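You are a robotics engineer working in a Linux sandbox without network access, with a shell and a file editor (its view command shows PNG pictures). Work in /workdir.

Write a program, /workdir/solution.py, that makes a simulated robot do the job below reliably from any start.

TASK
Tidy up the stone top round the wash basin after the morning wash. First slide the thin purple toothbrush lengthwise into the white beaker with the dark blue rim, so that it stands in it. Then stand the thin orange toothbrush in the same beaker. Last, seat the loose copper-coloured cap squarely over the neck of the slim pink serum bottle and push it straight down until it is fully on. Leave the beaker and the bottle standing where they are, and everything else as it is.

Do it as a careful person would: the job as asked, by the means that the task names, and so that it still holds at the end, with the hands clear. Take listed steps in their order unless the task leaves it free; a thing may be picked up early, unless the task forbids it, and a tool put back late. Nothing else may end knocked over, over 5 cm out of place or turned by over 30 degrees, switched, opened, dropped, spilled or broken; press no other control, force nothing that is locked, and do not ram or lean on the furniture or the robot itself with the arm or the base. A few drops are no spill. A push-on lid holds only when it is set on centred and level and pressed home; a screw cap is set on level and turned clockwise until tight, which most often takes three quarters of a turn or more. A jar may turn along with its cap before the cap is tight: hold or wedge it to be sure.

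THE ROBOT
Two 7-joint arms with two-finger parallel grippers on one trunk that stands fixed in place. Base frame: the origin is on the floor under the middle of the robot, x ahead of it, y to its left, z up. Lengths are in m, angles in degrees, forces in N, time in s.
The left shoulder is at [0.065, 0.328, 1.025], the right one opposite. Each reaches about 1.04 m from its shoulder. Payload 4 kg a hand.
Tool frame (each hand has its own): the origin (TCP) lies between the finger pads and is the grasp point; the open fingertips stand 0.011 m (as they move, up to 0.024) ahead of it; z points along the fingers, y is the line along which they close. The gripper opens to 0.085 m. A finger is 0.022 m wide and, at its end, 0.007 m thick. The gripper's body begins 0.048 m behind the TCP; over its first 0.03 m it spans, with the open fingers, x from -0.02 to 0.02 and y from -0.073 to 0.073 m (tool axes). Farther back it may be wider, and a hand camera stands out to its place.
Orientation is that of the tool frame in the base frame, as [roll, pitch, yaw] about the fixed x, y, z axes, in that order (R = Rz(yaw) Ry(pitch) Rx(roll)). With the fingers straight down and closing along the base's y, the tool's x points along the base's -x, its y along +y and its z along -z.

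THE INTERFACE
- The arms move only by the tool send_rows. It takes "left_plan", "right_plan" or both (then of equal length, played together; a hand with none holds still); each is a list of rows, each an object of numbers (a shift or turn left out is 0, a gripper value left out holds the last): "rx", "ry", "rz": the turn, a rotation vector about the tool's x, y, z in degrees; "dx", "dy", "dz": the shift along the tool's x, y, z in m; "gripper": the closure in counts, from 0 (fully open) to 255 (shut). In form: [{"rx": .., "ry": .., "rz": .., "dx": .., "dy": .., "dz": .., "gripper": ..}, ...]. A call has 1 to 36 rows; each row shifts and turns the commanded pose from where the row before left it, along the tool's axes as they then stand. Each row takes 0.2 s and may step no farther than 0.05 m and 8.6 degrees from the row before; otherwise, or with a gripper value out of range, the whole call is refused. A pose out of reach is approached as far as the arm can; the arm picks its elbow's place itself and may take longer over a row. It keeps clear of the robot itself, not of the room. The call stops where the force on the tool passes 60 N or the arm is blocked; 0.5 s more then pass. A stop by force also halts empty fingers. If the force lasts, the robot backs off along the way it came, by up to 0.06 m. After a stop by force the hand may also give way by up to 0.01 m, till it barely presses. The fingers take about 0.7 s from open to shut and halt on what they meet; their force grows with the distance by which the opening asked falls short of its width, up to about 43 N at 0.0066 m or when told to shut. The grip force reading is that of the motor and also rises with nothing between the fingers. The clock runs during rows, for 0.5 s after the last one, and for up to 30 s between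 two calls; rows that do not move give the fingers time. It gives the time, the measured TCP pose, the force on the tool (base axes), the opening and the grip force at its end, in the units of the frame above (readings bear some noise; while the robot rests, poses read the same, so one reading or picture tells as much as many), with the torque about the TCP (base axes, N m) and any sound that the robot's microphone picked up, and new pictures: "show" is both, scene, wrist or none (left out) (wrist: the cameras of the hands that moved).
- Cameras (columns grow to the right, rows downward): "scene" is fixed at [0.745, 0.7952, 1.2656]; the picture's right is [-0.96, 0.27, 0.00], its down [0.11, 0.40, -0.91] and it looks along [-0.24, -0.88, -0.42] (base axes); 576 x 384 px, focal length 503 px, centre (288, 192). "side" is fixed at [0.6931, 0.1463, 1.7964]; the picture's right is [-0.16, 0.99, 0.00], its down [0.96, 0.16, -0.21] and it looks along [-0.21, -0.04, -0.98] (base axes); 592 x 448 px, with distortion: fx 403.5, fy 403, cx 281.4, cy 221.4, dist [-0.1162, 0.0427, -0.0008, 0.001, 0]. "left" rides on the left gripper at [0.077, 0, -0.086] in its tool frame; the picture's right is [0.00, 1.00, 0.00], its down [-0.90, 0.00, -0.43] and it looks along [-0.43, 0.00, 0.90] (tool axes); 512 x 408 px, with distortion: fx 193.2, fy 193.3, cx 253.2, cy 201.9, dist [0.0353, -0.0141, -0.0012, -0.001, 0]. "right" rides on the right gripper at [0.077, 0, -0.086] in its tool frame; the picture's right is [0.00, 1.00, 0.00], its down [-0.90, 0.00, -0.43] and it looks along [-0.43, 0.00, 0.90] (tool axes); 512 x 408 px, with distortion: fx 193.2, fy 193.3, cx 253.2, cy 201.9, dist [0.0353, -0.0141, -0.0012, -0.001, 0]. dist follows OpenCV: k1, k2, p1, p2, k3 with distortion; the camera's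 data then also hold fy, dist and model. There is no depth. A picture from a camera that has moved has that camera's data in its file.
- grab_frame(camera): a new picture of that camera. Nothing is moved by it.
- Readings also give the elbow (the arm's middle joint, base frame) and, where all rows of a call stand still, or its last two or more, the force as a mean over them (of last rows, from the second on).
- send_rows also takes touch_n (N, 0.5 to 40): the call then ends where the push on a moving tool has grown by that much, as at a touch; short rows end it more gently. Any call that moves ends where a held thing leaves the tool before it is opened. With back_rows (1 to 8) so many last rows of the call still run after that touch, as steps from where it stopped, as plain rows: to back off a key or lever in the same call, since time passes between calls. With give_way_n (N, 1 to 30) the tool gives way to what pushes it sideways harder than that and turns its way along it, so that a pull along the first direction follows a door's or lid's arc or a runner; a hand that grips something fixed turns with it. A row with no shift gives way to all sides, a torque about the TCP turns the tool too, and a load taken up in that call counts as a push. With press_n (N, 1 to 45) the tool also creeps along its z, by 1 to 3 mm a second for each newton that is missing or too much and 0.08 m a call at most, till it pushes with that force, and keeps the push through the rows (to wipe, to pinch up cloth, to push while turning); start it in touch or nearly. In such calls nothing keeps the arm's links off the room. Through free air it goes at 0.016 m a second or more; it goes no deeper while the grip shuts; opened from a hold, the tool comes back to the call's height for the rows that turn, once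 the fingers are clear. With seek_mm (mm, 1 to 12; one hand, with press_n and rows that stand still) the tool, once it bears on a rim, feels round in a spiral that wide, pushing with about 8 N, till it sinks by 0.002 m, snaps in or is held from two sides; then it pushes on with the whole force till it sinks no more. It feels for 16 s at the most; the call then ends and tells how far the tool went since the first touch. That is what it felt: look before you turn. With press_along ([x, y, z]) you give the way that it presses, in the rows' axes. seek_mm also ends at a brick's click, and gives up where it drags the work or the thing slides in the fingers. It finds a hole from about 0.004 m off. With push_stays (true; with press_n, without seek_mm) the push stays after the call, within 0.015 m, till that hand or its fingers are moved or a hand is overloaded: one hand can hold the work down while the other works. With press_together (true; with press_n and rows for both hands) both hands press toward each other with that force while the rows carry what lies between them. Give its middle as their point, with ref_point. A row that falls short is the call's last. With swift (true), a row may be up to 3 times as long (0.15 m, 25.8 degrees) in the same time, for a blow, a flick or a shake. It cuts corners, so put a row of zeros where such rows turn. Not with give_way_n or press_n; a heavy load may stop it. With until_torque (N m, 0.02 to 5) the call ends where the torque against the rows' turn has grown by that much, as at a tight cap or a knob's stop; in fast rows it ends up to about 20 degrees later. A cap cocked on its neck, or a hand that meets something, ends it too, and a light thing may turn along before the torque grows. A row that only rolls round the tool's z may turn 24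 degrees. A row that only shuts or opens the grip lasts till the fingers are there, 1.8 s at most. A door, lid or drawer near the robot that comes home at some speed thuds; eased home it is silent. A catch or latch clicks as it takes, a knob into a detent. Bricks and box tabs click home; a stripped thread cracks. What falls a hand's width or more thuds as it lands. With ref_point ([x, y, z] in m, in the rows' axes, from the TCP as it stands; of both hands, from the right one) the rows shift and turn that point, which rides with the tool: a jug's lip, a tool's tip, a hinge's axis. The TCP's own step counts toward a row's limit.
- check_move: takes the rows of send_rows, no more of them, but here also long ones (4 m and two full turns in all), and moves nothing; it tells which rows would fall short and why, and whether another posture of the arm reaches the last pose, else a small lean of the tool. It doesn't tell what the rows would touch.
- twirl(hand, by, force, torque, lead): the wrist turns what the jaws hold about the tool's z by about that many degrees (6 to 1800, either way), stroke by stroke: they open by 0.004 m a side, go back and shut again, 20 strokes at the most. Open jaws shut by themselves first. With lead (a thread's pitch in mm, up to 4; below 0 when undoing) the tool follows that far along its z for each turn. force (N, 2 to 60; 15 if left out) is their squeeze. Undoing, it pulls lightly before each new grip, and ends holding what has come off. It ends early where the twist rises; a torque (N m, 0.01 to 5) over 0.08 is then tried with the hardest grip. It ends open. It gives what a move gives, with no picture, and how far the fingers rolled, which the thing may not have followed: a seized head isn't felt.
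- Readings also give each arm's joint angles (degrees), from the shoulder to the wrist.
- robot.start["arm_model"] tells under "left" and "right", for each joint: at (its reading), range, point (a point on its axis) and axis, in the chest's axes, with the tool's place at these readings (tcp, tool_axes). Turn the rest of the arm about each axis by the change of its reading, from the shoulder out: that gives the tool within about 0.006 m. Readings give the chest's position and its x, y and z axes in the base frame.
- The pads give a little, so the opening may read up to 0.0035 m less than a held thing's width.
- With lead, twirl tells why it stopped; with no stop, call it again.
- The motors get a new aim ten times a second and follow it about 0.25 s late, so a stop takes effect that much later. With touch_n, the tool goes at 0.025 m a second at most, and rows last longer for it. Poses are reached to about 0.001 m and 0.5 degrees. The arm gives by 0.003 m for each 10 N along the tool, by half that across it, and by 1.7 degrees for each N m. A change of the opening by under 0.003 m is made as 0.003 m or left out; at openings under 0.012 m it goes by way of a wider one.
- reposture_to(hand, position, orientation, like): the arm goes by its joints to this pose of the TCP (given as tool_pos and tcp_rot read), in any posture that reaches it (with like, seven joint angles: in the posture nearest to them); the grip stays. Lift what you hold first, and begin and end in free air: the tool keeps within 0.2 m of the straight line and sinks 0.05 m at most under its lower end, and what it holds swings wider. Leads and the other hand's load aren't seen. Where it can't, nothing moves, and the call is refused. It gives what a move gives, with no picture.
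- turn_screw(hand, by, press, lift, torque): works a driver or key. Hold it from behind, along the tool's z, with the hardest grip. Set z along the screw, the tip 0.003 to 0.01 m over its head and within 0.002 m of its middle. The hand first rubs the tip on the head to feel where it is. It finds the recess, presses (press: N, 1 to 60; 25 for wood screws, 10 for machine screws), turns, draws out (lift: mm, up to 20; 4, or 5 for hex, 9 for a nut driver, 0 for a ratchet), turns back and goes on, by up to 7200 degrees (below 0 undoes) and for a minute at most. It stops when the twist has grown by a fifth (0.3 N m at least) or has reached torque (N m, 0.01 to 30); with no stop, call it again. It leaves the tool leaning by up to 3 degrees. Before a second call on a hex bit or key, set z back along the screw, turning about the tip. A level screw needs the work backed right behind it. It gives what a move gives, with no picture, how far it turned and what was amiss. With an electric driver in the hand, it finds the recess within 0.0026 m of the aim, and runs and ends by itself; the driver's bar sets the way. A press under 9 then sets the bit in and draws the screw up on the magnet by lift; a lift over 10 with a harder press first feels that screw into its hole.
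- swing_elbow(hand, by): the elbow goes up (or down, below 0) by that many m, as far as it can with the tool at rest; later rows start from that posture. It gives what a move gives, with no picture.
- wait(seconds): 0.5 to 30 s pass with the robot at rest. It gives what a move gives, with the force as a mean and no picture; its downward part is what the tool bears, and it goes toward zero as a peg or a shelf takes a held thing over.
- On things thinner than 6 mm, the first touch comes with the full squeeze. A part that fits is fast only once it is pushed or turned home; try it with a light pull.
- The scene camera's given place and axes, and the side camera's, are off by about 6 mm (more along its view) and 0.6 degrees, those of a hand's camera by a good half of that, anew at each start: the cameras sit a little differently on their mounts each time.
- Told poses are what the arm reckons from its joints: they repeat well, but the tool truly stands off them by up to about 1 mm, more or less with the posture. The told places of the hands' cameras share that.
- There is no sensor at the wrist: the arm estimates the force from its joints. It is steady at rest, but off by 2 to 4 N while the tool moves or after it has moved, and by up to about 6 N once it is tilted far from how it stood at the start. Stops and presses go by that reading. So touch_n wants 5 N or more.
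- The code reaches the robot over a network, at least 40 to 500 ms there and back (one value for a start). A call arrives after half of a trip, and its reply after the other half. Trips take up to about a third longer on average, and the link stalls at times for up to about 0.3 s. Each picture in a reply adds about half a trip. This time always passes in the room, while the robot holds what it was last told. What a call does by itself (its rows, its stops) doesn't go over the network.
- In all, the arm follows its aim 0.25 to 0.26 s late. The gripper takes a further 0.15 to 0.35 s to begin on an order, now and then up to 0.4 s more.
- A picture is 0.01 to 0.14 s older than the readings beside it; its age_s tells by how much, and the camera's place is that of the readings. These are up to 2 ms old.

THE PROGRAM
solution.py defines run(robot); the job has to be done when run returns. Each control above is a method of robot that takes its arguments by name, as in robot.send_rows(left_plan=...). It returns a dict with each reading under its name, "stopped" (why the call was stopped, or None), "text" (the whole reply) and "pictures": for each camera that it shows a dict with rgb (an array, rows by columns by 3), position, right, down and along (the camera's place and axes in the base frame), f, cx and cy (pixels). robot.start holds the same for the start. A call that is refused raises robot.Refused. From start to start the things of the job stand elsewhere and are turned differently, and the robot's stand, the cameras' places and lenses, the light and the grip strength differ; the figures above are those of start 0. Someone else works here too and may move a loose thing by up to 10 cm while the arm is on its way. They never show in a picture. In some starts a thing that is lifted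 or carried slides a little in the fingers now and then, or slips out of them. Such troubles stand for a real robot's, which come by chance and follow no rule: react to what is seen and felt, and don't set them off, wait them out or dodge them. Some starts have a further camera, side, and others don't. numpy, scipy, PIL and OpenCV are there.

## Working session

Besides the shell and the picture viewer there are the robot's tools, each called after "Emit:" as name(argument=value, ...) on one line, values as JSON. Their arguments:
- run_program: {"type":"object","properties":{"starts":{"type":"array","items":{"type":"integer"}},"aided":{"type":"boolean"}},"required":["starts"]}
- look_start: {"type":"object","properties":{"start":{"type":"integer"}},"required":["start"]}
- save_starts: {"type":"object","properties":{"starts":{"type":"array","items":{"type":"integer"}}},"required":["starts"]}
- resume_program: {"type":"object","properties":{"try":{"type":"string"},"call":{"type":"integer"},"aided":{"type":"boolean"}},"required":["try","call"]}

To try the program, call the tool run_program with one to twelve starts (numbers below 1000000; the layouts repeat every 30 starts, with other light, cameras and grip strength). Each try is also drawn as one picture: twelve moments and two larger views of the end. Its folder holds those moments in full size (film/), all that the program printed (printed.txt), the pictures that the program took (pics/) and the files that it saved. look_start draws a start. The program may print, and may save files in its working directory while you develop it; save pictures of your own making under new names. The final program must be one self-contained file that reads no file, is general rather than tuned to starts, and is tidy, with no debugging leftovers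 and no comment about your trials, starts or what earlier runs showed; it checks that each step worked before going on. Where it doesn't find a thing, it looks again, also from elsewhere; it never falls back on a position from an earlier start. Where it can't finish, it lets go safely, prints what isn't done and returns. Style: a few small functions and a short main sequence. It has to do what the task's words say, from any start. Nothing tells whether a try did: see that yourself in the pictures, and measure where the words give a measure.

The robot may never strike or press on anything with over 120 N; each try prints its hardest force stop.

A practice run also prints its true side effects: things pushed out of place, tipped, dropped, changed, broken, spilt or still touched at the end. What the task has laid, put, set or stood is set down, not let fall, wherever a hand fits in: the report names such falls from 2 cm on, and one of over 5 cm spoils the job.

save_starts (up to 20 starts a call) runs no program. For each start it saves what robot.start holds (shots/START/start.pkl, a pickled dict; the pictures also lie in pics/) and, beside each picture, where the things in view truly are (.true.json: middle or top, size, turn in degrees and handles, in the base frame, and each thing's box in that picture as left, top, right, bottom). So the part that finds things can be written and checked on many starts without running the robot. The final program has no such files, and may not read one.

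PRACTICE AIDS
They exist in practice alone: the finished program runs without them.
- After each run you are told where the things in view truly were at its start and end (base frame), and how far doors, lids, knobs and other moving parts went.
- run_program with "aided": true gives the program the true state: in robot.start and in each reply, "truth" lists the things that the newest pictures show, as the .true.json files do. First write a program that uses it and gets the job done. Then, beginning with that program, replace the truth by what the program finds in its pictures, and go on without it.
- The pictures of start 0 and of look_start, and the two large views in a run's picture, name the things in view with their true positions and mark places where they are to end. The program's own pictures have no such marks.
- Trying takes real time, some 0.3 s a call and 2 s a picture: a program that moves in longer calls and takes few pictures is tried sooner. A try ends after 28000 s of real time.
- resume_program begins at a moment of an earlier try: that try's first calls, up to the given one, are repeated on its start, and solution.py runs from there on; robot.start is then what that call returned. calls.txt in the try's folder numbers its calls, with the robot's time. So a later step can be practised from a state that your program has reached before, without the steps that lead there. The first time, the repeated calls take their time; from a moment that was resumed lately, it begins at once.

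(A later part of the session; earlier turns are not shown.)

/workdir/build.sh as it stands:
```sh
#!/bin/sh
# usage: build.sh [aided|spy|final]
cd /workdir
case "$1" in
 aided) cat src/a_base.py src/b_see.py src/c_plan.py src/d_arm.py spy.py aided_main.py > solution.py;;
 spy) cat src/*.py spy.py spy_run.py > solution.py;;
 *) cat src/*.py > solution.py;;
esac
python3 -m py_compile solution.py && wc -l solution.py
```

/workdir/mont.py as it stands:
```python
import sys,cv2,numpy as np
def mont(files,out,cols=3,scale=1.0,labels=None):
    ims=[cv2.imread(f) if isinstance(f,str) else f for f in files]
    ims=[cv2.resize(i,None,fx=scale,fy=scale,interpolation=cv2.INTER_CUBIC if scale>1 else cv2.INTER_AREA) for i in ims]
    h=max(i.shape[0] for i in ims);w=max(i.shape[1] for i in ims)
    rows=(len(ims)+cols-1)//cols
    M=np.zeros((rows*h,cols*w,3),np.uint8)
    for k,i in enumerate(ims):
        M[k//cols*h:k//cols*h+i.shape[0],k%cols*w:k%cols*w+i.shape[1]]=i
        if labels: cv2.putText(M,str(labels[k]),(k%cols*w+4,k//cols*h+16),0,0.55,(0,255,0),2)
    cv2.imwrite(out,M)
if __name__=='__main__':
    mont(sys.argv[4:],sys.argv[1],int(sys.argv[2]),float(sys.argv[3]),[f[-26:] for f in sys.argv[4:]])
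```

```bash
cd /workdir && cat src/d_arm.py src/e_job.py
```

```text
# ---------------------------------------------------------------- the arms

def rows_through(poses, step):
    """Rows that lead from the first pose along the others, in even steps of at most this length."""
    poses = np.array(poses)
    effort = [max(distance / step, angle / 6, 1e-6) for distance, angle in map(gap, poses, poses[1:])]
    knots = np.r_[0, np.cumsum(effort)]
    marks = np.linspace(0, knots[-1], int(np.ceil(knots[-1])) + 1)
    T = join(interp1d(knots, origin(poses), axis=0)(marks), Slerp(knots, Rotation.from_matrix(poses[:, :3, :3]))(marks).as_matrix())
    steps = np.linalg.inv(T[:-1]) @ T[1:]
    numbers = np.c_[origin(steps), Rotation.from_matrix(steps[:, :3, :3]).as_rotvec(degrees=True)]
    return [dict(zip(("dx", "dy", "dz", "rx", "ry", "rz"), row)) for row in numbers.tolist()]


class Arm:
    """One arm with its gripper and camera."""

    def __init__(self, robot, side, room):
        self.robot, self.side, self.room, self.reply = robot, side, room, robot.start
        self.load, self.taken_at = None, None
        self.mount = find_mount(View(robot.start["pictures"][side]), self.pose)

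    def read(self, name):
        return self.reply[f"{self.side}_{name}"]

    @property
    def pose(self):
        return pose(self.read("tool_pos"), "xyz", self.read("tcp_rot"))

    def spheres(self):
        hand = hand_spheres(self.read("opening"))
        return hand if self.load is None else np.r_[hand, self.load]

    def note(self, reply):
        """Take in a reply; tell why the call was stopped, if it was."""
        self.reply = reply
        self.room.snapped |= "snap" in (reply.get("heard") or "")
        if self.load is not None and (self.read("opening") < 0.004 or "left the tool" in (reply["stopped"] or "")):
            self.load = None
            raise Setback("it slipped out of the fingers")
        return reply["stopped"]

    def send(self, rows, **options):
        for first in range(0, len(rows), 36):
            if self.note(self.robot.send_rows(**{f"{self.side}_plan": rows[first:first + 36]}, **options)):
                return self.reply["stopped"]

    def move(self, *poses, step=0.025, within=0.015):
        """Go along these poses in straight lines."""
        stopped = self.send(rows_through([self.pose, *poses], step) + [{}, {}])
        if stopped or gap(self.pose, poses[-1])[0] > within:
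            raise Setback(stopped or "the arm fell short")

    def feel(self, goal, step=0.004):
        """Go slowly till the goal or till something is touched twice in one place; tell how far short that is."""
        for _ in range(4):
            start = self.pose
            if not self.send(rows_through([start, goal], step), touch_n=7) or gap(start, self.pose)[0] < 0.003:
                break
        return gap(self.pose, goal)[0]

    def press(self, force):
        self.send([{}] * 7, press_n=force, press_along=(-self.pose[2, :3]).tolist())

    def way_to(self, goal):
        return route(self.side, self.pose, self.read("joint angles")[6], goal, self.spheres(), self.room.posts())

    def travel(self, goal):
        """Go to a pose, over the things that stand in the way, and keep the elbow up."""
        wanted, now = posture(self.side, goal)[0], self.read("joint angles")
        if wanted[5] * now[5] < 0 or abs(wanted[4] - now[4]) > 110 or abs(now[2]) > 60 or abs(now[6]) > 165:
            self.reposture(in_plane(self.side, origin(goal), backwards=wanted[5] < 0))
        self.move(*self.way_to(goal))
        if abs(self.read("joint angles")[2]) > 25:
            self.note(self.robot.swing_elbow(hand=self.side, by=0.2))

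    def reposture(self, goal):
        """Rise and go to a pose by the joints; a wrist that is rolled aside with a load is first rolled back."""
        rise, (roll, flex) = excess(HIGH, origin(self.pose)[2]), self.read("joint angles")[4:6]
        self.move(shifted(self.pose, min(0.06, rise) * UP), reachable(self.side, shifted(self.pose, rise * UP)), within=0.1)
        if self.load is not None and abs(roll) > 30:
            self.move(*self.way_to(in_plane(self.side, origin(self.pose), backwards=flex < 0)), within=0.1)
        try:
            self.note(self.robot.reposture_to(
                hand=self.side, position=origin(goal).tolist(), like=posture(self.side, goal)[0].tolist(),
                orientation=Rotation.from_matrix(goal[:3, :3]).as_euler("xyz", degrees=True).tolist()))
        except self.robot.Refused:
            pass

    def park(self):
        """Draw the hand back in front of its shoulder, turned a little towards the counter."""
        yaw = 0.4 * bearing(self.room.middle - shoulder(self.side))
        goal = pointing(at_height(shoulder(self.side) + 0.23 * heading(yaw), 1.13), yaw, 0)
        if gap(self.pose, goal)[0] > 0.04:
            self.travel(goal)

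    def grip(self, opening):
        self.load = None
        self.send([{"gripper": int(np.clip(255 - opening * 2950, 0, 255))}])
        return self.read("opening")

    def set_down(self, tool):
        """Lay what is held on the counter, with the tool in this pose, and rise clear of it."""
        self.travel(shifted(tool, HOVER))
        self.move(shifted(tool, 0.4 * HOVER))
        self.feel(tool, step=0.003)
        self.grip(self.read("opening") + 0.025)
        self.move(shifted(self.pose, HOVER))

    def look(self):
        view = picture(self.robot, self.side)
        view.eye = apply(self.pose, [self.mount])[0]
        return view

    def look_at(self, target, aside=0, slant=15):
        """Go to an easy pose from which the camera sees the target past the fingers and their load, and look."""
        yaw, tilt, distance, across = np.array(list(product(range(-60, 61, 15), range(0, 66, 5), (0.25, 0.3, 0.38), (-0.3, 0.3)))).T
        T = pointing((0, 0, 0), bearing(target - shoulder(self.side)) + yaw, tilt)
        sight = self.mount + distance[:, None] * (np.outer(across, [0, 1, 0]) + [-0.2, 0, 1])
        T = shifted(T, target - apply(T, sight[:, None])[:, 0])
        cost = (strain(self.side, T) + ((tilt - slant) / 30) ** 2 + ((yaw - aside) / 40) ** 2 + 10 * distance
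                + crowding(clearance(T, self.spheres(), self.room.posts() + [TOP_POST]) - 0.02))
        self.travel(cheapest(zip(cost, T))[0])
        return self.look()


def picture(robot, camera):
    return View(robot.grab_frame(camera=camera)["pictures"][camera])


def take_turn(arms, side):
    """The arm of this side, with the other one out of its way."""
    for arm in arms.values():
        if arm.side != side:
            arm.park()
    return arms[side]


def nearest(arms, point):
    return take_turn(arms, min(SIDES, key=lambda side: norm(point - shoulder(side))))


# ---------------------------------------------------------------- looking and taking

def survey(arms, room, attempt):
    """Look over the whole top and find the things; after a setback from more places, and into the beaker too."""
    arm, ahead, views = nearest(arms, room.middle), bearing(room.middle), []
    centre = at_height(room.middle - (0.24 - 0.02 * (attempt % 3)) * heading(ahead), HIGH)
    for aside, turn in [(-0.12, -30), (0.12, 30)] * (attempt > 0) + [(-0.15, 0), (0, 0), (0.15, 0)]:
        arm.travel(reachable(arm.side, pointing(centre + aside * heading(ahead + 90), ahead + turn, 35)))
        views.append(arm.look())
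    room.views += views
    if not room.map_top():
        raise Setback("the stone top and its basin are not in view")
    for name in ["beaker"] if room.capped else ROUND:
        if not locate(name, views, room, room.top):
            raise Setback(f"the {name} is not in view")
    if room.cap_lifted and not room.capped:
        inspect_fallen_cap(nearest(arms, room.place("cap")), room, views)
    if attempt:
        inspect_beaker(nearest(arms, room.place("beaker")), room, BRUSHES)
    for colour in BRUSHES:
        if colour not in room.standing and not locate(colour, views, room, room.top):
            raise Setback(f"the {colour} brush is not in view")


def look_again(arm, room, name):
    """Find a thing anew near its last place, in a close picture; tell how far it is from there."""
    before = room.things[name]
    if not locate(name, [arm.look()], room, room.around(name)):
        return np.inf
    distance, angle = gap(before, room.things[name])
    toppled = abs(before[2, 2] - room.things[name][2, 2]) > 0.7
    return np.inf if toppled else max(distance, angle / 700)


def inspect_beaker(arm, room, colours):
    """Find the beaker anew, and see which of these brushes stand in it; look from elsewhere if one that should is missed."""
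    found, seen = False, set()
    for aside in (0, 40, -40):
        view = arm.look_at(room.place("beaker") + BEAKER_HEIGHT * UP, aside)
        if locate("beaker", [view], room, room.around("beaker")):
            found = True
            seen |= {colour for colour in set(colours) - seen if find_standing(colour, view, room)}
            if seen >= room.standing:
                break
    if not found:
        raise Setback("the beaker is not where it was")
    room.standing, lost = seen, room.standing - seen
    if lost:
        raise Setback(f"the {min(lost)} brush does not stand in the beaker")


def inspect_fallen_cap(arm, room, views):
    """Look aslant at one end of the cap, to see how it lies and where its mouth is."""
    cap = room.things["cap"]
    aside = (bearing(cap[:3, 2]) - bearing(origin(cap) - shoulder(arm.side)) + 90) % 180 - 90 if abs(cap[2, 2]) < 0.5 else 0
    views = views + [arm.look_at(apply(cap, [CAP_HEIGHT / 2 * UP])[0], aside + turn, slant=60) for turn in (-25, 25)]
    if not locate("cap", views, room, room.around("cap")):
        raise Setback("the cap is not in view")
    cap = room.things["cap"]
    room.things["cap"] = max(cap, turned_over(cap), key=lambda way: sum(mouth_match(view, way) for view in views))


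def reach_for(arm, room, name, grip):
    """Bring the open fingers down round a thing; if it has been moved, rise again and tell so."""
    arm.travel(shifted(room.things[name] @ grip, HOVER))
    moved = look_again(arm, room, name)
    if moved < 0.025:
        tool, slack = room.things[name] @ grip, 0.012 * (room.place(name)[2] < COUNTER - 0.03)  # the bowl's depth is felt
        arm.move(shifted(tool, 0.5 * HOVER))
        short = arm.feel(shifted(tool, -slack * UP))
        if look_again(arm, room, name) < 0.012 + 4 * slack and short < 0.005 + 2 * slack:
            return True
        arm.move(shifted(arm.pose, HOVER))
        moved = look_again(arm, room, name)
    if moved == np.inf:
        raise Setback(f"{name}: no longer in view")
    return False


def pick_up(arms, room, name, planner, opening, width):
    """Lift a thing off the counter, following it if it has been moved; give the arm and the plan."""
    for _ in range(6):
        side, grip, spot = planner(name, room)
        arm = take_turn(arms, side)
        arm.grip(opening)
        if reach_for(arm, room, name, grip):
            break
    else:
        raise Setback(f"{name}: the hand does not get down to it")
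    if abs(arm.grip(0) - width) > 0.005:
        arm.grip(opening)
        raise Setback(f"{name}: the fingers missed it")
    inside = [[0, 0, CAP_HEIGHT / 2]] if name == "cap" else np.outer(np.linspace(0, BRUSH_LENGTH, 7), [1, 0, 0])
    arm.load = np.c_[apply(np.linalg.inv(grip), inside), np.full(len(inside), width / 2 + 0.013)]
    arm.taken_at = arm.pose
    room.cap_lifted |= name == "cap"
    del room.things[name]
    arm.move(shifted(arm.pose, HOVER))
    return arm, grip, spot


def take(arms, room, name, planner, opening, width):
    """Get a thing into a grip that serves for the job, if need be after setting it down in a handier pose."""
    for _ in range(4):
        arm, grip, spot = pick_up(arms, room, name, planner, opening, width)
        if spot is None:
            return arm, grip
        arm.set_down(spot @ grip)
        room.things[name] = spot
    raise Setback(f"{name}: no hand gets a grip that serves")


# ---------------------------------------------------------------- the brushes

def line_up(arm, room, colour, grip):
    """Hold the brush over the beaker, in line with its way in, allowing for any turn between the pads."""
    stand = None
    for _ in range(4):
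        stands, costs = plan_insertion(arm.side, grip[None], room, stand)
        stand = cheapest([(costs[0], stands[0])])[0]
        arm.travel(shifted(stand @ grip, 0.15 * stand[:3, 0]))
        turn = find_turn(colour, picture(arm.robot, "scene"), arm.pose, grip)
        grip = turned_grip(grip, turn)
        if abs(turn) < 4:
            return stand, grip
    raise Setback("the brush keeps turning in the fingers")


def slide_in(arm, room, colour, grip):
    """Slide the held brush lengthwise into the beaker, till its tail is felt to rest on the floor; give its pose."""
    inspect_beaker(arm, room, room.standing)
    before = picture(arm.robot, "scene")
    stand, grip = line_up(arm, room, colour, grip)
    tool, axis = stand @ grip, stand[:3, 0]
    arm.move(shifted(tool, 0.135 * axis), step=0.01)
    arm.feel(shifted(tool, 0.025 * axis), step=0.005)
    short = arm.feel(shifted(tool, -0.02 * axis), step=0.002)
    if not 0.003 < short < 0.035 or has_moved("beaker", (before, picture(arm.robot, "scene")), room):
        arm.move(shifted(tool, 0.15 * axis), step=0.01)
        raise Setback("the brush does not come to rest in the beaker")
    return stand


def stand_brush(arms, room, colour):
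    arm, grip = take(arms, room, colour, plan_brush, BRUSH_OPENING, 2 * HANDLE_RADIUS)
    room.things[colour] = slide_in(arm, room, colour, grip)
    arm.grip(BRUSH_OPENING)
    arm.move(withdrawn(arm.pose), step=0.008)
    room.standing.add(colour)
    inspect_beaker(arm, room, room.standing)


# ---------------------------------------------------------------- the cap

def sight_neck(arm, room, tilt):
    """From just short of the bottle, find its neck; give the tool pose that holds the cap fully on it."""
    for _ in range(3):
        seat, bottle = cheapest(seat_options(arm.side, tilt, room))[0], room.place("bottle")
        arm.travel(shifted(seat, 0.05 * UP - (0.06 + 0.0003 * abs(tilt - 20)) * np.cross(UP, seat[:3, 1])))
        if look_again(arm, room, "bottle") < 0.012:
            return shifted(seat, room.place("bottle") - bottle)
    raise Setback("the bottle is not where it was")


def slip_on(arm, seat):
    """Lower the cap over the neck; where it lands on top, lift it and try a little off, first the way it can slide."""
    clear = (BOTTLE_HEIGHT - SHOULDER_HEIGHT + 0.007) * UP
    hops = product((0, 0.003, -0.003, 0.006, -0.006), (0, 0.003, -0.003))
    for ahead, aside in sorted(hops, key=lambda hop: abs(hop[0]) + 2.5 * abs(hop[1])):
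        aim = shifted(seat, ahead * np.cross(UP, seat[:3, 1]) + aside * seat[:3, 1])
        arm.move(shifted(aim, clear), step=0.008)
        short = arm.feel(shifted(aim, -0.01 * UP), step=0.002)
        if 0.002 < short < 0.02:
            return
        arm.move(shifted(aim, clear), step=0.008)
        if short < 0.02:
            break
    raise Setback("the cap does not find the neck")


def push_home(arm, room):
    """Push straight down, harder each time, till the cap snaps on or the fingers slide; then ease off."""
    start = origin(arm.pose)[2]
    for force in (15, 25, 35, 45):
        arm.press(force)
        if room.snapped or origin(arm.pose)[2] < start - 0.008:
            break
    arm.press(6)


def seat_cap(arms, room):
    arm, grip = take(arms, room, "cap", plan_cap, CAP_OPENING, 2 * CAP_RADIUS)
    seat = sight_neck(arm, room, tilt=np.degrees(np.arcsin(grip[2, 0])))
    slip_on(arm, seat)
    arm.load, room.capped = None, True
    room.things["cap"] = shifted(room.things["bottle"], SHOULDER_HEIGHT * UP)
    push_home(arm, room)
    arm.grip(CAP_OPENING)
    arm.move(shifted(seat, 0.06 * UP), step=0.01)


def inspect_cap(arm, room):
    """See that the cap sits on the bottle, and where."""
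    for aside in (0, 40, -40):
        view = arm.look_at(room.place("cap") + CAP_HEIGHT * UP, aside)
        if locate("cap", [view], room, room.around("bottle", 0.03) + SHOULDER_HEIGHT * UP):
            return
    raise Setback("the cap is not on the bottle")


def press_cap(arms, room):
    """Where the grip was too weak for it, push the cap home with the shut fingertips on its top."""
    seat, side = cheapest([(cost + (tilt / 30) ** 2, T, side) for side, tilt in product(SIDES, range(0, 66, 5))
                           for cost, T in seat_options(side, tilt, room)])
    arm = take_turn(arms, side)
    arm.grip(0)
    tool = shifted(seat, room.place("cap") + CAP_HEIGHT * UP - apply(seat, [[-0.011 * (seat[2, 0] > 0.01), 0, FINGERTIP]])[0])
    arm.travel(shifted(tool, 0.02 * UP))
    if arm.feel(shifted(tool, -0.01 * UP), step=0.002) > 0.002:
        push_home(arm, room)
    arm.move(shifted(arm.pose, 0.05 * UP), step=0.01)
    if not room.snapped:
        raise Setback("the cap did not snap on")


# ---------------------------------------------------------------- the job

def let_go(arms):
    """Put back what a hand still holds."""
    for arm in arms.values():
        if arm.load is not None:
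            arm.set_down(arm.taken_at)


def tidy_up(arms, room, attempt):
    """Do, in order, whatever is still to be done."""
    let_go(arms)
    survey(arms, room, attempt)
    for colour in BRUSHES:
        if colour not in room.standing:
            stand_brush(arms, room, colour)
    if not room.capped:
        seat_cap(arms, room)
    inspect_cap(nearest(arms, room.place("bottle")), room)
    if not room.snapped:
        press_cap(arms, room)
    inspect_beaker(nearest(arms, room.place("beaker")), room, BRUSHES)


def stand_clear(arms):
    let_go(arms)
    for arm in arms.values():
        arm.park()


def succeeds(robot, step, *arguments):
    try:
        step(*arguments)
        return True
    except (Setback, robot.Refused) as trouble:
        print(f"Setback: {trouble}")
        return False


def run(robot):
    room = Room(robot.start["pictures"])
    arms = {side: Arm(robot, side, room) for side in SIDES}
    done = any(succeeds(robot, tidy_up, arms, room, attempt) for attempt in range(10))
    clear = any(succeeds(robot, stand_clear, arms) for _ in range(3))
    steps = {f"{colour} brush into the beaker": colour in room.standing for colour in BRUSHES}
    steps.update({"cap onto the bottle": room.snapped, "last check": done, "hands clear": clear})
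    print("Done." if all(steps.values()) else "Not done: " + ", ".join(step for step in steps if not steps[step]))
```

```bash
cd /workdir && cat spy.py spy_run.py dropcap.py rep.sh; sed -n 1,80p ev.py; ls runs | tail -30
```

```text
import pickle,time
LOG=[];TR={};TAG=['start'];HELD=[None];OUT=[]
def say(*a): OUT.append(' '.join(map(str,a)))
class Spy:
    """development wrapper: logs calls, pictures and truth"""
    def __init__(s,robot): s.r=robot;s.start=robot.start;s.Refused=robot.Refused;s.last=robot.start;s.n=0;s.note(robot.start,'start',{})
    def note(s,r,name,k):
        if 'left_tool_pos' in r: s.last=r
        for t in r.get('truth') or []:
            n={'white beaker':'beaker','serum bottle':'bottle','serum cap':'cap'}.get(t['name'])
            if t['name']=='toothbrush':
                both=[x for x in r['truth'] if x['name']=='toothbrush']
                n=('purple','orange')[both.index(t)] if len(both)==2 else min(('purple','orange'),key=lambda c:np.linalg.norm(np.array(TR[c]['centre'])-t['centre'])-(0.9 if c==HELD[0] and t['centre'][2]>0.83 and np.linalg.norm(np.array(TR[{'purple':'orange','orange':'purple'}[c]]['centre'])-t['centre'])>0.02 else 0) if c in TR else 9)
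            if n:
                if n in TR and n!=HELD[0]:
                    d=np.array(t.get('centre',t.get('top')))-TR[n].get('centre',TR[n].get('top'))
                    if np.linalg.norm(d)>0.003: say('CHANGE',n,np.round(d,3),'yaw',TR[n].get('yaw'),t.get('yaw'),'tilt',t.get('tilt'),'t',TR[n]['t'],s.last['t'],TAG[0])
                TR[n]=dict(t,t=s.last['t'])
        for cam,p in (r.get('pictures') or {}).items():
            q=dict(p);q['rgb']=cv2.imencode('.png',p['rgb'])[1]
            LOG.append(dict(cam=cam,pic=q,tag=TAG[0],truth=dict(TR),t=s.last['t'],read={a:b for a,b in s.last.items() if a.endswith(('_pos','_rot','opening'))}))
        if name not in('start','grab_frame'):
            h=k.get('hand') or ('left' if 'left_plan' in k else 'right')
            say(f"  #{s.n} {r['t']:.1f} {name[:5]} {h[0]} {r[h+'_tool_pos']} F{r[h+'_contact_force']} op{r[h+'_opening']} q{[int(x) for x in r[h+'_joint angles']]}",(r['stopped'] or '').replace('the force on the tool changed by as much as was asked','TOUCH').split('; the commanded')[0][:110],r.get('heard') or '')
    def __getattr__(s,name):
        def f(**k):
            s.n+=1
            try: r=getattr(s.r,name)(**k)
            except s.Refused as e: say('REFUSED',name,str(e)[:400],k if name!='send_rows' else '');raise
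            s.note(r,name,k);return r
        return f
def dump():
    pickle.dump(LOG,open('log.pkl','wb'));open('trace.txt','w').write('\n'.join(OUT)+'\n')

def _wrap(name,show=None):
    f=globals()[name]
    def g(*a,**k):
        old=TAG[0]
        if not show or name in('sight_neck','pick_up'): TAG[0]=name+':'+next((x for x in a if isinstance(x,str)),'')
        try: r=f(*a,**k)
        except Setback as e:
            if not getattr(e,'said',0): say('SETBACK',name,e);e.said=1
            raise
        finally: TAG[0]=old
        if show: show(r,*a)
        return r
    globals()[name]=g
def _tp(n): t=TR[n];return np.array(t.get('centre',t.get('top')))
Q=[0]
def _q(r,*a): Q[0]=round(float(r[1]),2)
_wrap('find_round',_q);_wrap('find_fallen_cap',lambda r,views,*a:(_q(r),say('FALLEN',np.round(r[0][:3,2],2),'mouth',[[np.round(mouth_match(v,r[0])-mouth_match(v,turned_over(r[0])),2).item() for v in views]],'true',TR.get('cap',{}).get('yaw'),TR.get('cap',{}).get('tilt'))));_wrap('find_lying',_q)
def _loc(r,name,views,room,places):
    say('LOCATE',name,len(views),r,'q',Q[0],np.round(room.place(name),3) if r else '',np.round((room.place(name)-_tp(name))[:2 if name in ROUND else 3]*1000,1) if r and name in TR else '')
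def _pick(r,arms,room,name,*a): HELD[0]=name;say('PICKED',name,r[0].side,'relay' if isinstance(r[2],np.ndarray) else r[2])
_wrap('inspect_fallen_cap',lambda r,arm,room,views:say('STATE',np.round(room.things['cap'][:3,2],2),'true',TR.get('cap',{}).get('yaw'),TR.get('cap',{}).get('tilt')))
for n in('survey','look_again','inspect_beaker','inspect_cap','press_cap','line_up','slide_in','slip_on','push_home','stand_brush','seat_cap','let_go','stand_clear'): _wrap(n)
_wrap('locate',_loc);_wrap('pick_up',_pick)
_wrap('find_turn',lambda r,c,v,tool,grip:say('TURN',r,'tail-true',np.round((np.array(TR[c]['centre'])-along_brush(tool@np.linalg.inv(turned_grip(grip,r or 0)),[0.09])[0])*1000,1) if c in TR else ''))
_wrap('find_standing',lambda r,c,v,room:say('STANDING',c,r and (np.round(origin(room.things[c])-room.place('beaker'),3),np.round(room.things[c][:3,0],2)),TR.get(c,{}).get('yaw'),TR.get(c,{}).get('foot_top_z')))
_wrap('sight_neck',lambda r,arm,room,tilt:say('SIGHT err',np.round((origin(r)+_tp('cap')-origin(arm.pose)-_tp('bottle'))[:2]*1000,1) if 'cap' in TR else '','tilt',tilt,TR.get('cap',{}).get('tilt')))
def _mv(r,name,views,room):
    (a,qa),(b,qb)=(find_round(name,[v],at_height(room.around(name),COUNTER)) for v in views);say('MOVED',r,round(float(qa),2),round(float(qb),2),round(gap(a,b)[0]*1000))
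_wrap('has_moved',_mv)
_cheap=cheapest
def cheapest(o):
    o=list(o);b=min(o,key=lambda x:x[0]);say('COST',round(float(b[0]),1),b[1] if isinstance(b[1],str) else '');return _cheap(o)
_run=run
def run(robot):
    try: _run(Spy(robot))
    finally: dump()

BRUSHES_=BRUSHES;DROPS=[1,1]
_sn=sight_neck
def stand_brush(*a): pass
_ib=inspect_beaker
def inspect_beaker(*a): pass
def sight_neck(arm,room,tilt):
    if DROPS:
        DROPS.pop();rng=np.random.default_rng(int(abs(room.middle[1])*1e6)+len(DROPS)+SEED)
        p=origin(arm.pose);p=p+rng.uniform(0,0.5)*(room.place('bottle')-p)*[1,1,0]+UP*rng.uniform(0,0.08)
        arm.travel(reachable(arm.side,join(p,(arm.pose@pose(axes='x',angles=rng.uniform(15,30)*rng.choice([-1,1])))[:3,:3])));arm.grip(0.08);HELD[0]='cap'
        raise Setback('dev drop')
    return _sn(arm,room,tilt)
SEED=0
#!/bin/sh
# short report of spy runs
for d in "$@"; do python3 - "$d" <<'P'
import sys,re
L=open(sys.argv[1]+'/trace.txt').read().split('\n')
J=[[int(x) for x in re.search(r'q\[(.*?)\]',l)[1].split(',')] for l in L if l.startswith('  #')]
q={}
for l in L:
    m=re.match(r'LOCATE (\w+) (\d+) (\w+) q ([\d.-]+)',l)
    if m: q.setdefault(m[1][:3],[]).append(float(m[4]))
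print(sys.argv[1][5:],' '.join(l.split()[1][0]+l.split()[2][0]+('R' if 'relay' in l else l.split()[3].replace('None','')) for l in L if l.startswith('PICKED')),'| J3',max(abs(j[2]) for j in J),'| cost',max(float(l.split()[1]) for l in L if l.startswith('COST')),'| minq',' '.join(f'{k}{min(v):.2f}' for k,v in q.items()),'| turn',' '.join(l.split()[1] for l in L if l.startswith('TURN')),'| mv',' '.join(l.split()[-1] for l in L if l.startswith('MOVED')))
for i,l in enumerate(L):
    if l.startswith(('SETBACK','REFUSED')) or 'thud' in l or ('stopped' in l and 'TOUCH' not in l and 'left the tool' not in l): print('    ',l[:200])
    if l.startswith('CHANGE') and not re.search(r'pick_up|slide_in|inspect_beaker|stand_brush|push_home|slip_on|sight|line_up|seat_cap',l): print('    ',l[:160])
    if l.startswith('SIGHT'):
        n=0
        for m in L[i+1:]:
            if 'snap' in m or 'SETBACK' in m: break
            n+=m.startswith('  #')
        if n>6: print('    ',l,'calls',n)
P
done
import dev,time,sys,glob,os,pickle
from mont import mont
exec(''.join(open(f).read() for f in sorted(glob.glob('/workdir/src/[a-d]*.py'))))
np.set_printoptions(precision=1,suppress=True,linewidth=200)
def runs(*pats): return [os.path.basename(os.path.dirname(p)) for pat in pats for p in sorted(glob.glob(f'/workdir/runs/{pat}*/log.pkl'))]
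RUNS=runs('009','010','011','013','015')
def tpos(e,n):
    t=e['truth'][n];return np.array(t.get('centre',t.get('top')))
def crop(e,P,half,size=200):
    v=View(e['pic']);c=v.project(P);h=half*v.focal[0]/((P-v.eye)@v.axes[2]);k=size/2/h
    M=np.array([[k,0,size/2-k*c[0]],[0,k,size/2-k*c[1]]])
    return v,M,cv2.warpAffine(e['pic']['rgb'][...,::-1].copy(),M,(size,size),flags=cv2.INTER_CUBIC)
def flat(e,P,half,size=200):
    v=View(e['pic']);g=np.linspace(half,-half,size);G=np.stack([*np.meshgrid(g,g,indexing='ij'),np.zeros((size,size))],-1)+P
    uv=np.float32(v.project(G));return cv2.remap(e['pic']['rgb'][...,::-1].copy(),uv[...,0],uv[...,1],cv2.INTER_CUBIC)
def tool(e,c=None):
    c=c or e['cam'];return pose(e['read'][c+'_tool_pos'],'xyz',e['read'][c+'_tcp_rot'])
def views(r,keep):
    L=dev.log(r);off={e['cam']:find_mount(View(e['pic']),tool(e)) for e in L[:4] if e['t']==0 and e['cam'] in SIDES}
    out=[]
    for e in L:
        if keep(e):
            v=View(e['pic']);v.rgb=e['pic']['rgb']
            if e['cam'] in SIDES: v.eye=apply(tool(e),[off[e['cam']]])[0]
            e['run']=r;out.append((e,v))
    return out
def tbrush(e,c):
    t=e['truth'][c];lo,hi=t['foot_top_z'];p=np.arcsin(np.clip((hi-lo-0.012)/0.177,0,1)) if hi-lo>0.03 else 0
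    ax=heading(t['yaw'])*np.cos(p)+UP*np.sin(p);return brush_pose(np.array(t['centre'])-0.09*ax,ax)
def data(keep):
    out=[]
    for e in pickle.load(open('/workdir/tmp/D.pkl','rb')):
        if keep(e): e['pic']['rgb']=cv2.imdecode(e['pic']['rgb'],1);out.append((e,View(e['pic'])))
    return out
def inview(v,P,m=8):
    uv=v.project(P);return bool(((uv>m)&(uv<np.array(v.layers['light'].shape[1::-1])-m)).all())
014_start24
015_start2
015_start24
015_start27
015_start28
015_start29
015_start3
015_start9
016_start2
016_start24
016_start7
017_start11
017_start20
017_start7
018_start20
019_start20
020_start15
020_start16
020_start24
020_start7
021_start7
022_start7
023_start19
023_start2
023_start24
023_start7
024_start19
024_start2
024_start24
024_start7
```

```bash
cd /workdir && ./build.sh final && cp -r src tmp/src_v5
```

```text
1155 solution.py
```

Emit:
run_program(starts=[40,41,42,43,44,45])

```text
start 40: the program ran to its end; ended at 223 s after 86 calls; force stops 0; side effects: none; picture: runs/025_start40/film.png
truly, at the start (base frame, m): toothbrush middle [0.529, 0.13, 0.812], turned 69.0 degrees; white beaker top [0.891, 0.134, 0.808], turned -83.0 degrees; toothbrush middle [0.558, -0.222, 0.812], turned 81.0 degrees; serum bottle middle [0.715, 0.188, 0.871], turned 101.0 degrees; serum cap middle [0.69, 0.29, 0.831], turned -90.0 degrees
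truly, at the end (base frame, m): toothbrush middle [0.907, 0.141, 0.887], turned 8.0 degrees; white beaker top [0.89, 0.133, 0.808], turned -83.0 degrees; toothbrush middle [0.909, 0.126, 0.888], turned 2.0 degrees; serum bottle middle [0.714, 0.187, 0.871], turned 105.0 degrees
truly, parts that move: switch box cover turns from 0 (shut) to 120 (open) degrees: -0 at the start, -0 to -0 on the way, -0 at the end; vanity left door turns from 0 (shut) to 100 (open) degrees: 0 at the start, 0 to 0 on the way, 0 at the end; basin tap lever turns from 0 (shut) to 25 (open) degrees: -0 at the start, -0 to -0 on the way, -0 at the end
Done.

start 41: the program ran to its end; ended at 455 s after 151 calls; force stops 0; side effects: purple toothbrush on the floor; picture: runs/025_start41/film.png
truly, at the start (base frame, m): toothbrush middle [0.517, -0.134, 0.812], turned 93.0 degrees; white beaker top [0.704, 0.259, 0.808], turned 3.0 degrees; toothbrush middle [0.591, -0.277, 0.812], turned -100.0 degrees; serum bottle middle [0.768, 0.1, 0.871], turned 66.0 degrees; serum cap middle [0.69, 0.168, 0.831], turned -90.0 degrees; toothbrush beaker middle [0.704, 0.259, 0.857], turned 3.0 degrees
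truly, at the end (base frame, m): toothbrush middle [0.274, -0.364, 0.008], turned 42.0 degrees; white beaker top [0.704, 0.259, 0.808], turned 3.0 degrees; toothbrush middle [0.591, -0.277, 0.812], turned -100.0 degrees; serum bottle middle [0.768, 0.1, 0.871], turned 66.0 degrees
truly, parts that move: switch box cover turns from 0 (shut) to 120 (open) degrees: -0 at the start, -0 to -0 on the way, -0 at the end; vanity left door turns from 0 (shut) to 100 (open) degrees: 0 at the start, 0 to 0 on the way, 0 at the end
Setback: it slipped out of the fingers
Setback: the purple brush is not in view
Setback: the purple brush is not in view
Setback: the purple brush is not in view
Setback: the purple brush is not in view
Setback: the purple brush is not in view
Setback: the purple brush is not in view
Setback: the purple brush is not in view
Setback: the purple brush is not in view
Setback: the purple brush is not in view
Not done: purple brush into the beaker, orange brush into the beaker, cap onto the bottle, last check

start 42: the program ran to its end; ended at 258 s after 101 calls; force stops 0; side effects: none; picture: runs/025_start42/film.png
truly, at the start (base frame, m): toothbrush middle [0.333, 0.518, 0.812], turned -81.0 degrees; white beaker top [0.501, 0.786, 0.808], turned 127.0 degrees; toothbrush middle [0.647, 0.237, 0.812], turned -34.0 degrees; serum bottle middle [0.425, 0.654, 0.871], turned -138.0 degrees; serum cap middle [0.368, 0.679, 0.831], turned -45.0 degrees; toothbrush beaker middle [0.501, 0.786, 0.857], turned 127.0 degrees
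truly, at the end (base frame, m): toothbrush middle [0.501, 0.805, 0.887], turned 73.0 degrees; white beaker top [0.501, 0.787, 0.808], turned 127.0 degrees; toothbrush middle [0.513, 0.801, 0.887], turned 71.0 degrees; serum bottle middle [0.424, 0.655, 0.871], turned -138.0 degrees; serum cap middle [0.424, 0.655, 0.937], turned -25.0 degrees
truly, parts that move: switch box cover turns from 0 (shut) to 120 (open) degrees: -0 at the start, -0 to -0 on the way, -0 at the end; vanity left door turns from 0 (shut) to 100 (open) degrees: 0 at the start, 0 to 0 on the way, 0 at the end; basin tap lever turns from 0 (shut) to 25 (open) degrees: -0 at the start, -0 to -0 on the way, -0 at the end
Done.

start 43: the program ran to its end; ended at 222 s after 92 calls; force stops 0; side effects: none; picture: runs/025_start43/film.png
truly, at the start (base frame, m): toothbrush middle [0.572, 0.092, 0.812], turned -165.0 degrees; white beaker top [0.82, 0.108, 0.808], turned -90.0 degrees; toothbrush middle [0.573, -0.526, 0.812], turned 49.0 degrees; serum bottle middle [0.821, 0.198, 0.871], turned 61.0 degrees
truly, at the end (base frame, m): toothbrush middle [0.838, 0.104, 0.887], turned -29.0 degrees; white beaker top [0.819, 0.108, 0.808], turned -89.0 degrees; toothbrush middle [0.83, 0.092, 0.888], turned -29.0 degrees; serum bottle middle [0.821, 0.199, 0.871], turned 61.0 degrees
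truly, parts that move: switch box cover turns from 0 (shut) to 120 (open) degrees: -0 at the start, -0 to -0 on the way, -0 at the end; vanity left door turns from 0 (shut) to 100 (open) degrees: 0 at the start, 0 to 0 on the way, 0 at the end; basin tap lever turns from 0 (shut) to 25 (open) degrees: -0 at the start, -0 to -0 on the way, -0 at the end; shampoo pump slides from 0 (shut) to 14 (open) mm: -0 at the start, -0 to -0 on the way, -0 at the end
Done.

start 44: the program ran to its end; ended at 202 s after 86 calls; force stops 0; side effects: none; picture: runs/025_start44/film.png
truly, at the start (base frame, m): toothbrush middle [0.619, 0.133, 0.812], turned 89.0 degrees; white beaker top [0.787, 0.249, 0.808], turned -161.0 degrees; toothbrush middle [0.538, -0.208, 0.812], turned 63.0 degrees; serum bottle middle [0.81, 0.148, 0.871], turned 117.0 degrees
truly, at the end (base frame, m): toothbrush middle [0.804, 0.255, 0.887], turned 27.0 degrees; white beaker top [0.787, 0.25, 0.808], turned -162.0 degrees; toothbrush middle [0.799, 0.266, 0.888], turned 29.0 degrees; serum bottle middle [0.808, 0.147, 0.871], turned 121.0 degrees
truly, parts that move: switch box cover turns from 0 (shut) to 120 (open) degrees: -0 at the start, -0 to -0 on the way, -0 at the end; basin tap lever turns from 0 (shut) to 25 (open) degrees: -0 at the start, -0 to -0 on the way, -0 at the end; vanity left door turns from 0 (shut) to 100 (open) degrees: 0 at the start, 0 to 0 on the way, 0 at the end
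Done.

start 45: the program ran to its end; ended at 266 s after 109 calls; force stops 0; side effects: none; picture: runs/025_start45/film.png
truly, at the start (base frame, m): toothbrush middle [0.609, 0.087, 0.812], turned -41.0 degrees; white beaker top [0.91, 0.205, 0.808], turned -154.0 degrees; toothbrush middle [0.641, -0.296, 0.812], turned -59.0 degrees; serum bottle middle [0.72, 0.114, 0.871], turned -90.0 degrees; serum cap middle [0.74, 0.214, 0.831], turned -90.0 degrees
truly, at the end (base frame, m): toothbrush middle [0.927, 0.201, 0.887], turned 2.0 degrees; white beaker top [0.909, 0.205, 0.808], turned -154.0 degrees; toothbrush middle [0.926, 0.211, 0.887], turned 3.0 degrees; serum bottle middle [0.72, 0.115, 0.871], turned -90.0 degrees
truly, parts that move: switch box cover turns from 0 (shut) to 120 (open) degrees: -0 at the start, -0 to -0 on the way, -0 at the end; basin tap lever turns from 0 (shut) to 25 (open) degrees: -0 at the start, -0 to -0 on the way, -0 at the end; vanity left door turns from 0 (shut) to 100 (open) degrees: 0 at the start, 0 to 0 on the way, 0 at the end
Done.
```

View /workdir/runs/025_start41/film.png

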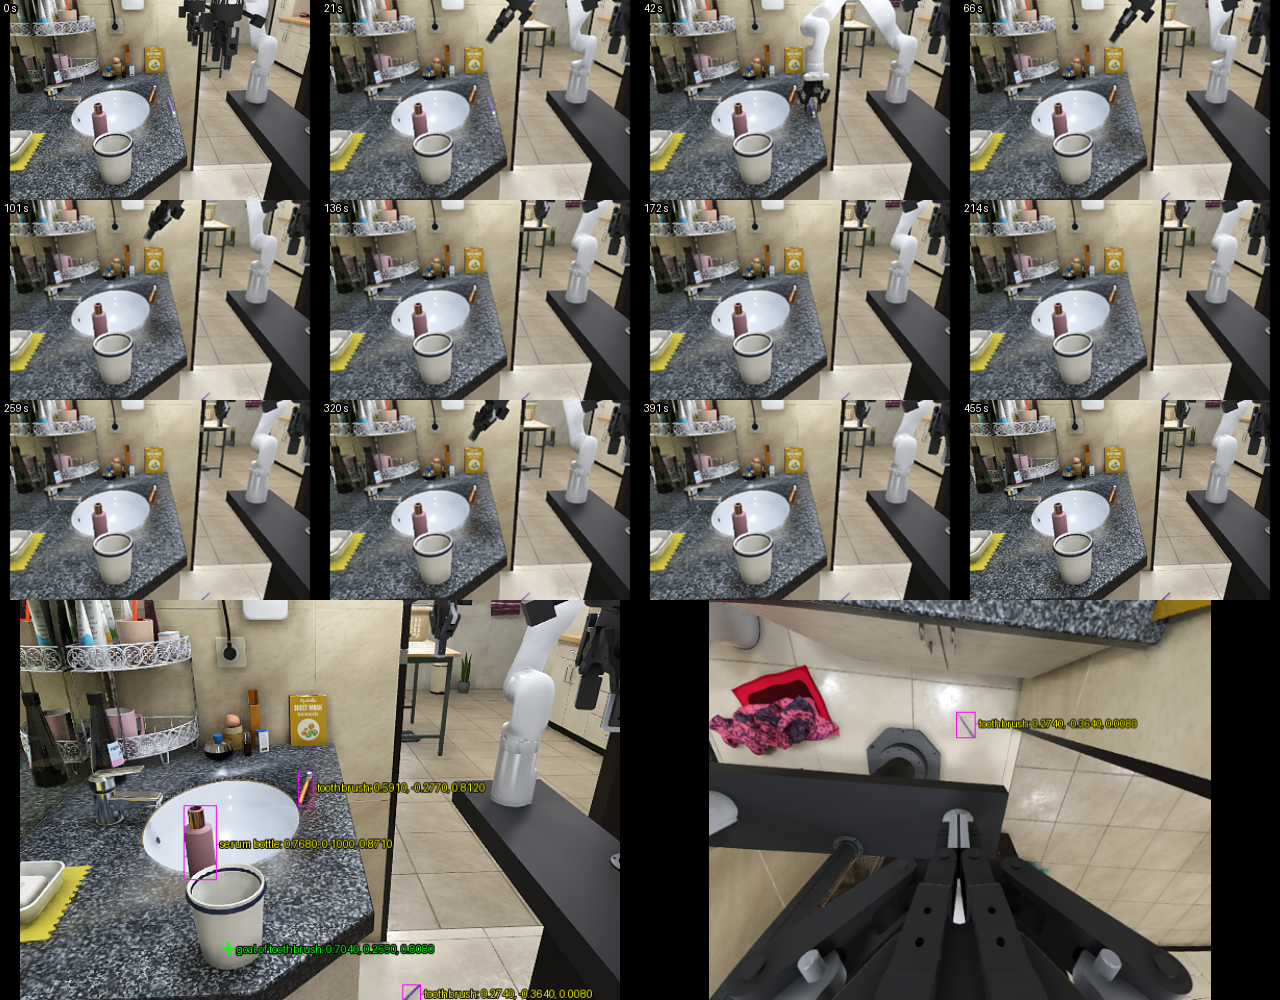

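```bash
cd /workdir; ls runs/025_start41 runs/025_start41/pics | head -60; cut -c1-260 runs/025_start41/calls.txt | head -50
```

```text
runs/025_start41:
calls.txt
film
film.png
pics
printed.txt
solution.py

runs/025_start41/pics:
000_left.json
000_left.png
000_right.json
000_right.png
000_scene.json
000_scene.png
000_side.json
000_side.png
005_right.json
005_right.png
007_right.json
007_right.png
010_right.json
010_right.png
016_right.json
016_right.png
020_right.json
020_right.png
025_right.json
025_right.png
027_right.json
027_right.png
030_right.json
030_right.png
032_right.json
032_right.png
035_right.json
035_right.png
039_left.json
039_left.png
043_right.json
043_right.png
046_right.json
046_right.png
048_right.json
048_right.png
051_right.json
051_right.png
053_right.json
053_right.png
057_left.json
057_left.png
061_right.json
061_right.png
065_right.json
065_right.png
067_right.json
067_right.png
070_right.json
070_right.png
072_right.json
1 7.6 s send_rows
2 15.5 s send_rows
3 15.8 s grab_frame
4 18.5 s send_rows
5 18.8 s grab_frame
6 21.5 s send_rows
7 21.8 s grab_frame
8 30.5 s send_rows
9 35.5 s send_rows
10 37.5 s swing_elbow
11 37.8 s grab_frame
12 39.8 s send_rows
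13 42.4 s send_rows
14 42.7 s grab_frame
15 44.6 s send_rows
16 46.1 s send_rows
17 52.1 s send_rows
18 52.4 s grab_frame
19 56.1 s send_rows
20 56.4 s grab_frame
21 60.1 s send_rows
22 60.4 s grab_frame
23 63.1 s send_rows
24 63.4 s grab_frame
25 66.1 s send_rows
26 66.5 s grab_frame
27 81.4 s send_rows
28 85.8 s send_rows
29 86.2 s grab_frame
30 93.2 s send_rows
31 96.6 s send_rows
32 96.9 s grab_frame
33 100.6 s send_rows
34 100.9 s grab_frame
35 104.6 s send_rows
36 104.9 s grab_frame
37 107.6 s send_rows
38 107.9 s grab_frame
39 110.8 s send_rows
40 111.1 s grab_frame
41 125.3 s send_rows
42 129.7 s send_rows
43 130.0 s grab_frame
44 136.4 s send_rows
45 139.7 s send_rows
46 140.0 s grab_frame
47 143.6 s send_rows
48 145.6 s swing_elbow
49 145.9 s grab_frame
50 149.6 s send_rows
```

```bash
cd /workdir && ls runs/025_start41/pics/*.png | head -14; ls runs/025_start41/film; python3 mont.py tmp/m.png 2 1.0 runs/025_start41/pics/016_right.png runs/025_start41/pics/020_right.png runs/025_start41/pics/025_right.png runs/025_start41/film/*02*.png
```

```text
runs/025_start41/pics/000_left.png
runs/025_start41/pics/000_right.png
runs/025_start41/pics/000_scene.png
runs/025_start41/pics/000_side.png
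runs/025_start41/pics/005_right.png
runs/025_start41/pics/007_right.png
runs/025_start41/pics/010_right.png
runs/025_start41/pics/016_right.png
runs/025_start41/pics/020_right.png
runs/025_start41/pics/025_right.png
runs/025_start41/pics/027_right.png
runs/025_start41/pics/030_right.png
runs/025_start41/pics/032_right.png
runs/025_start41/pics/035_right.png
00_0s.png
01_21s.png
02_42s.png
03_66s.png
04_101s.png
05_136s.png
06_172s.png
07_214s.png
08_259s.png
09_320s.png
10_391s.png
11_455s.png
```

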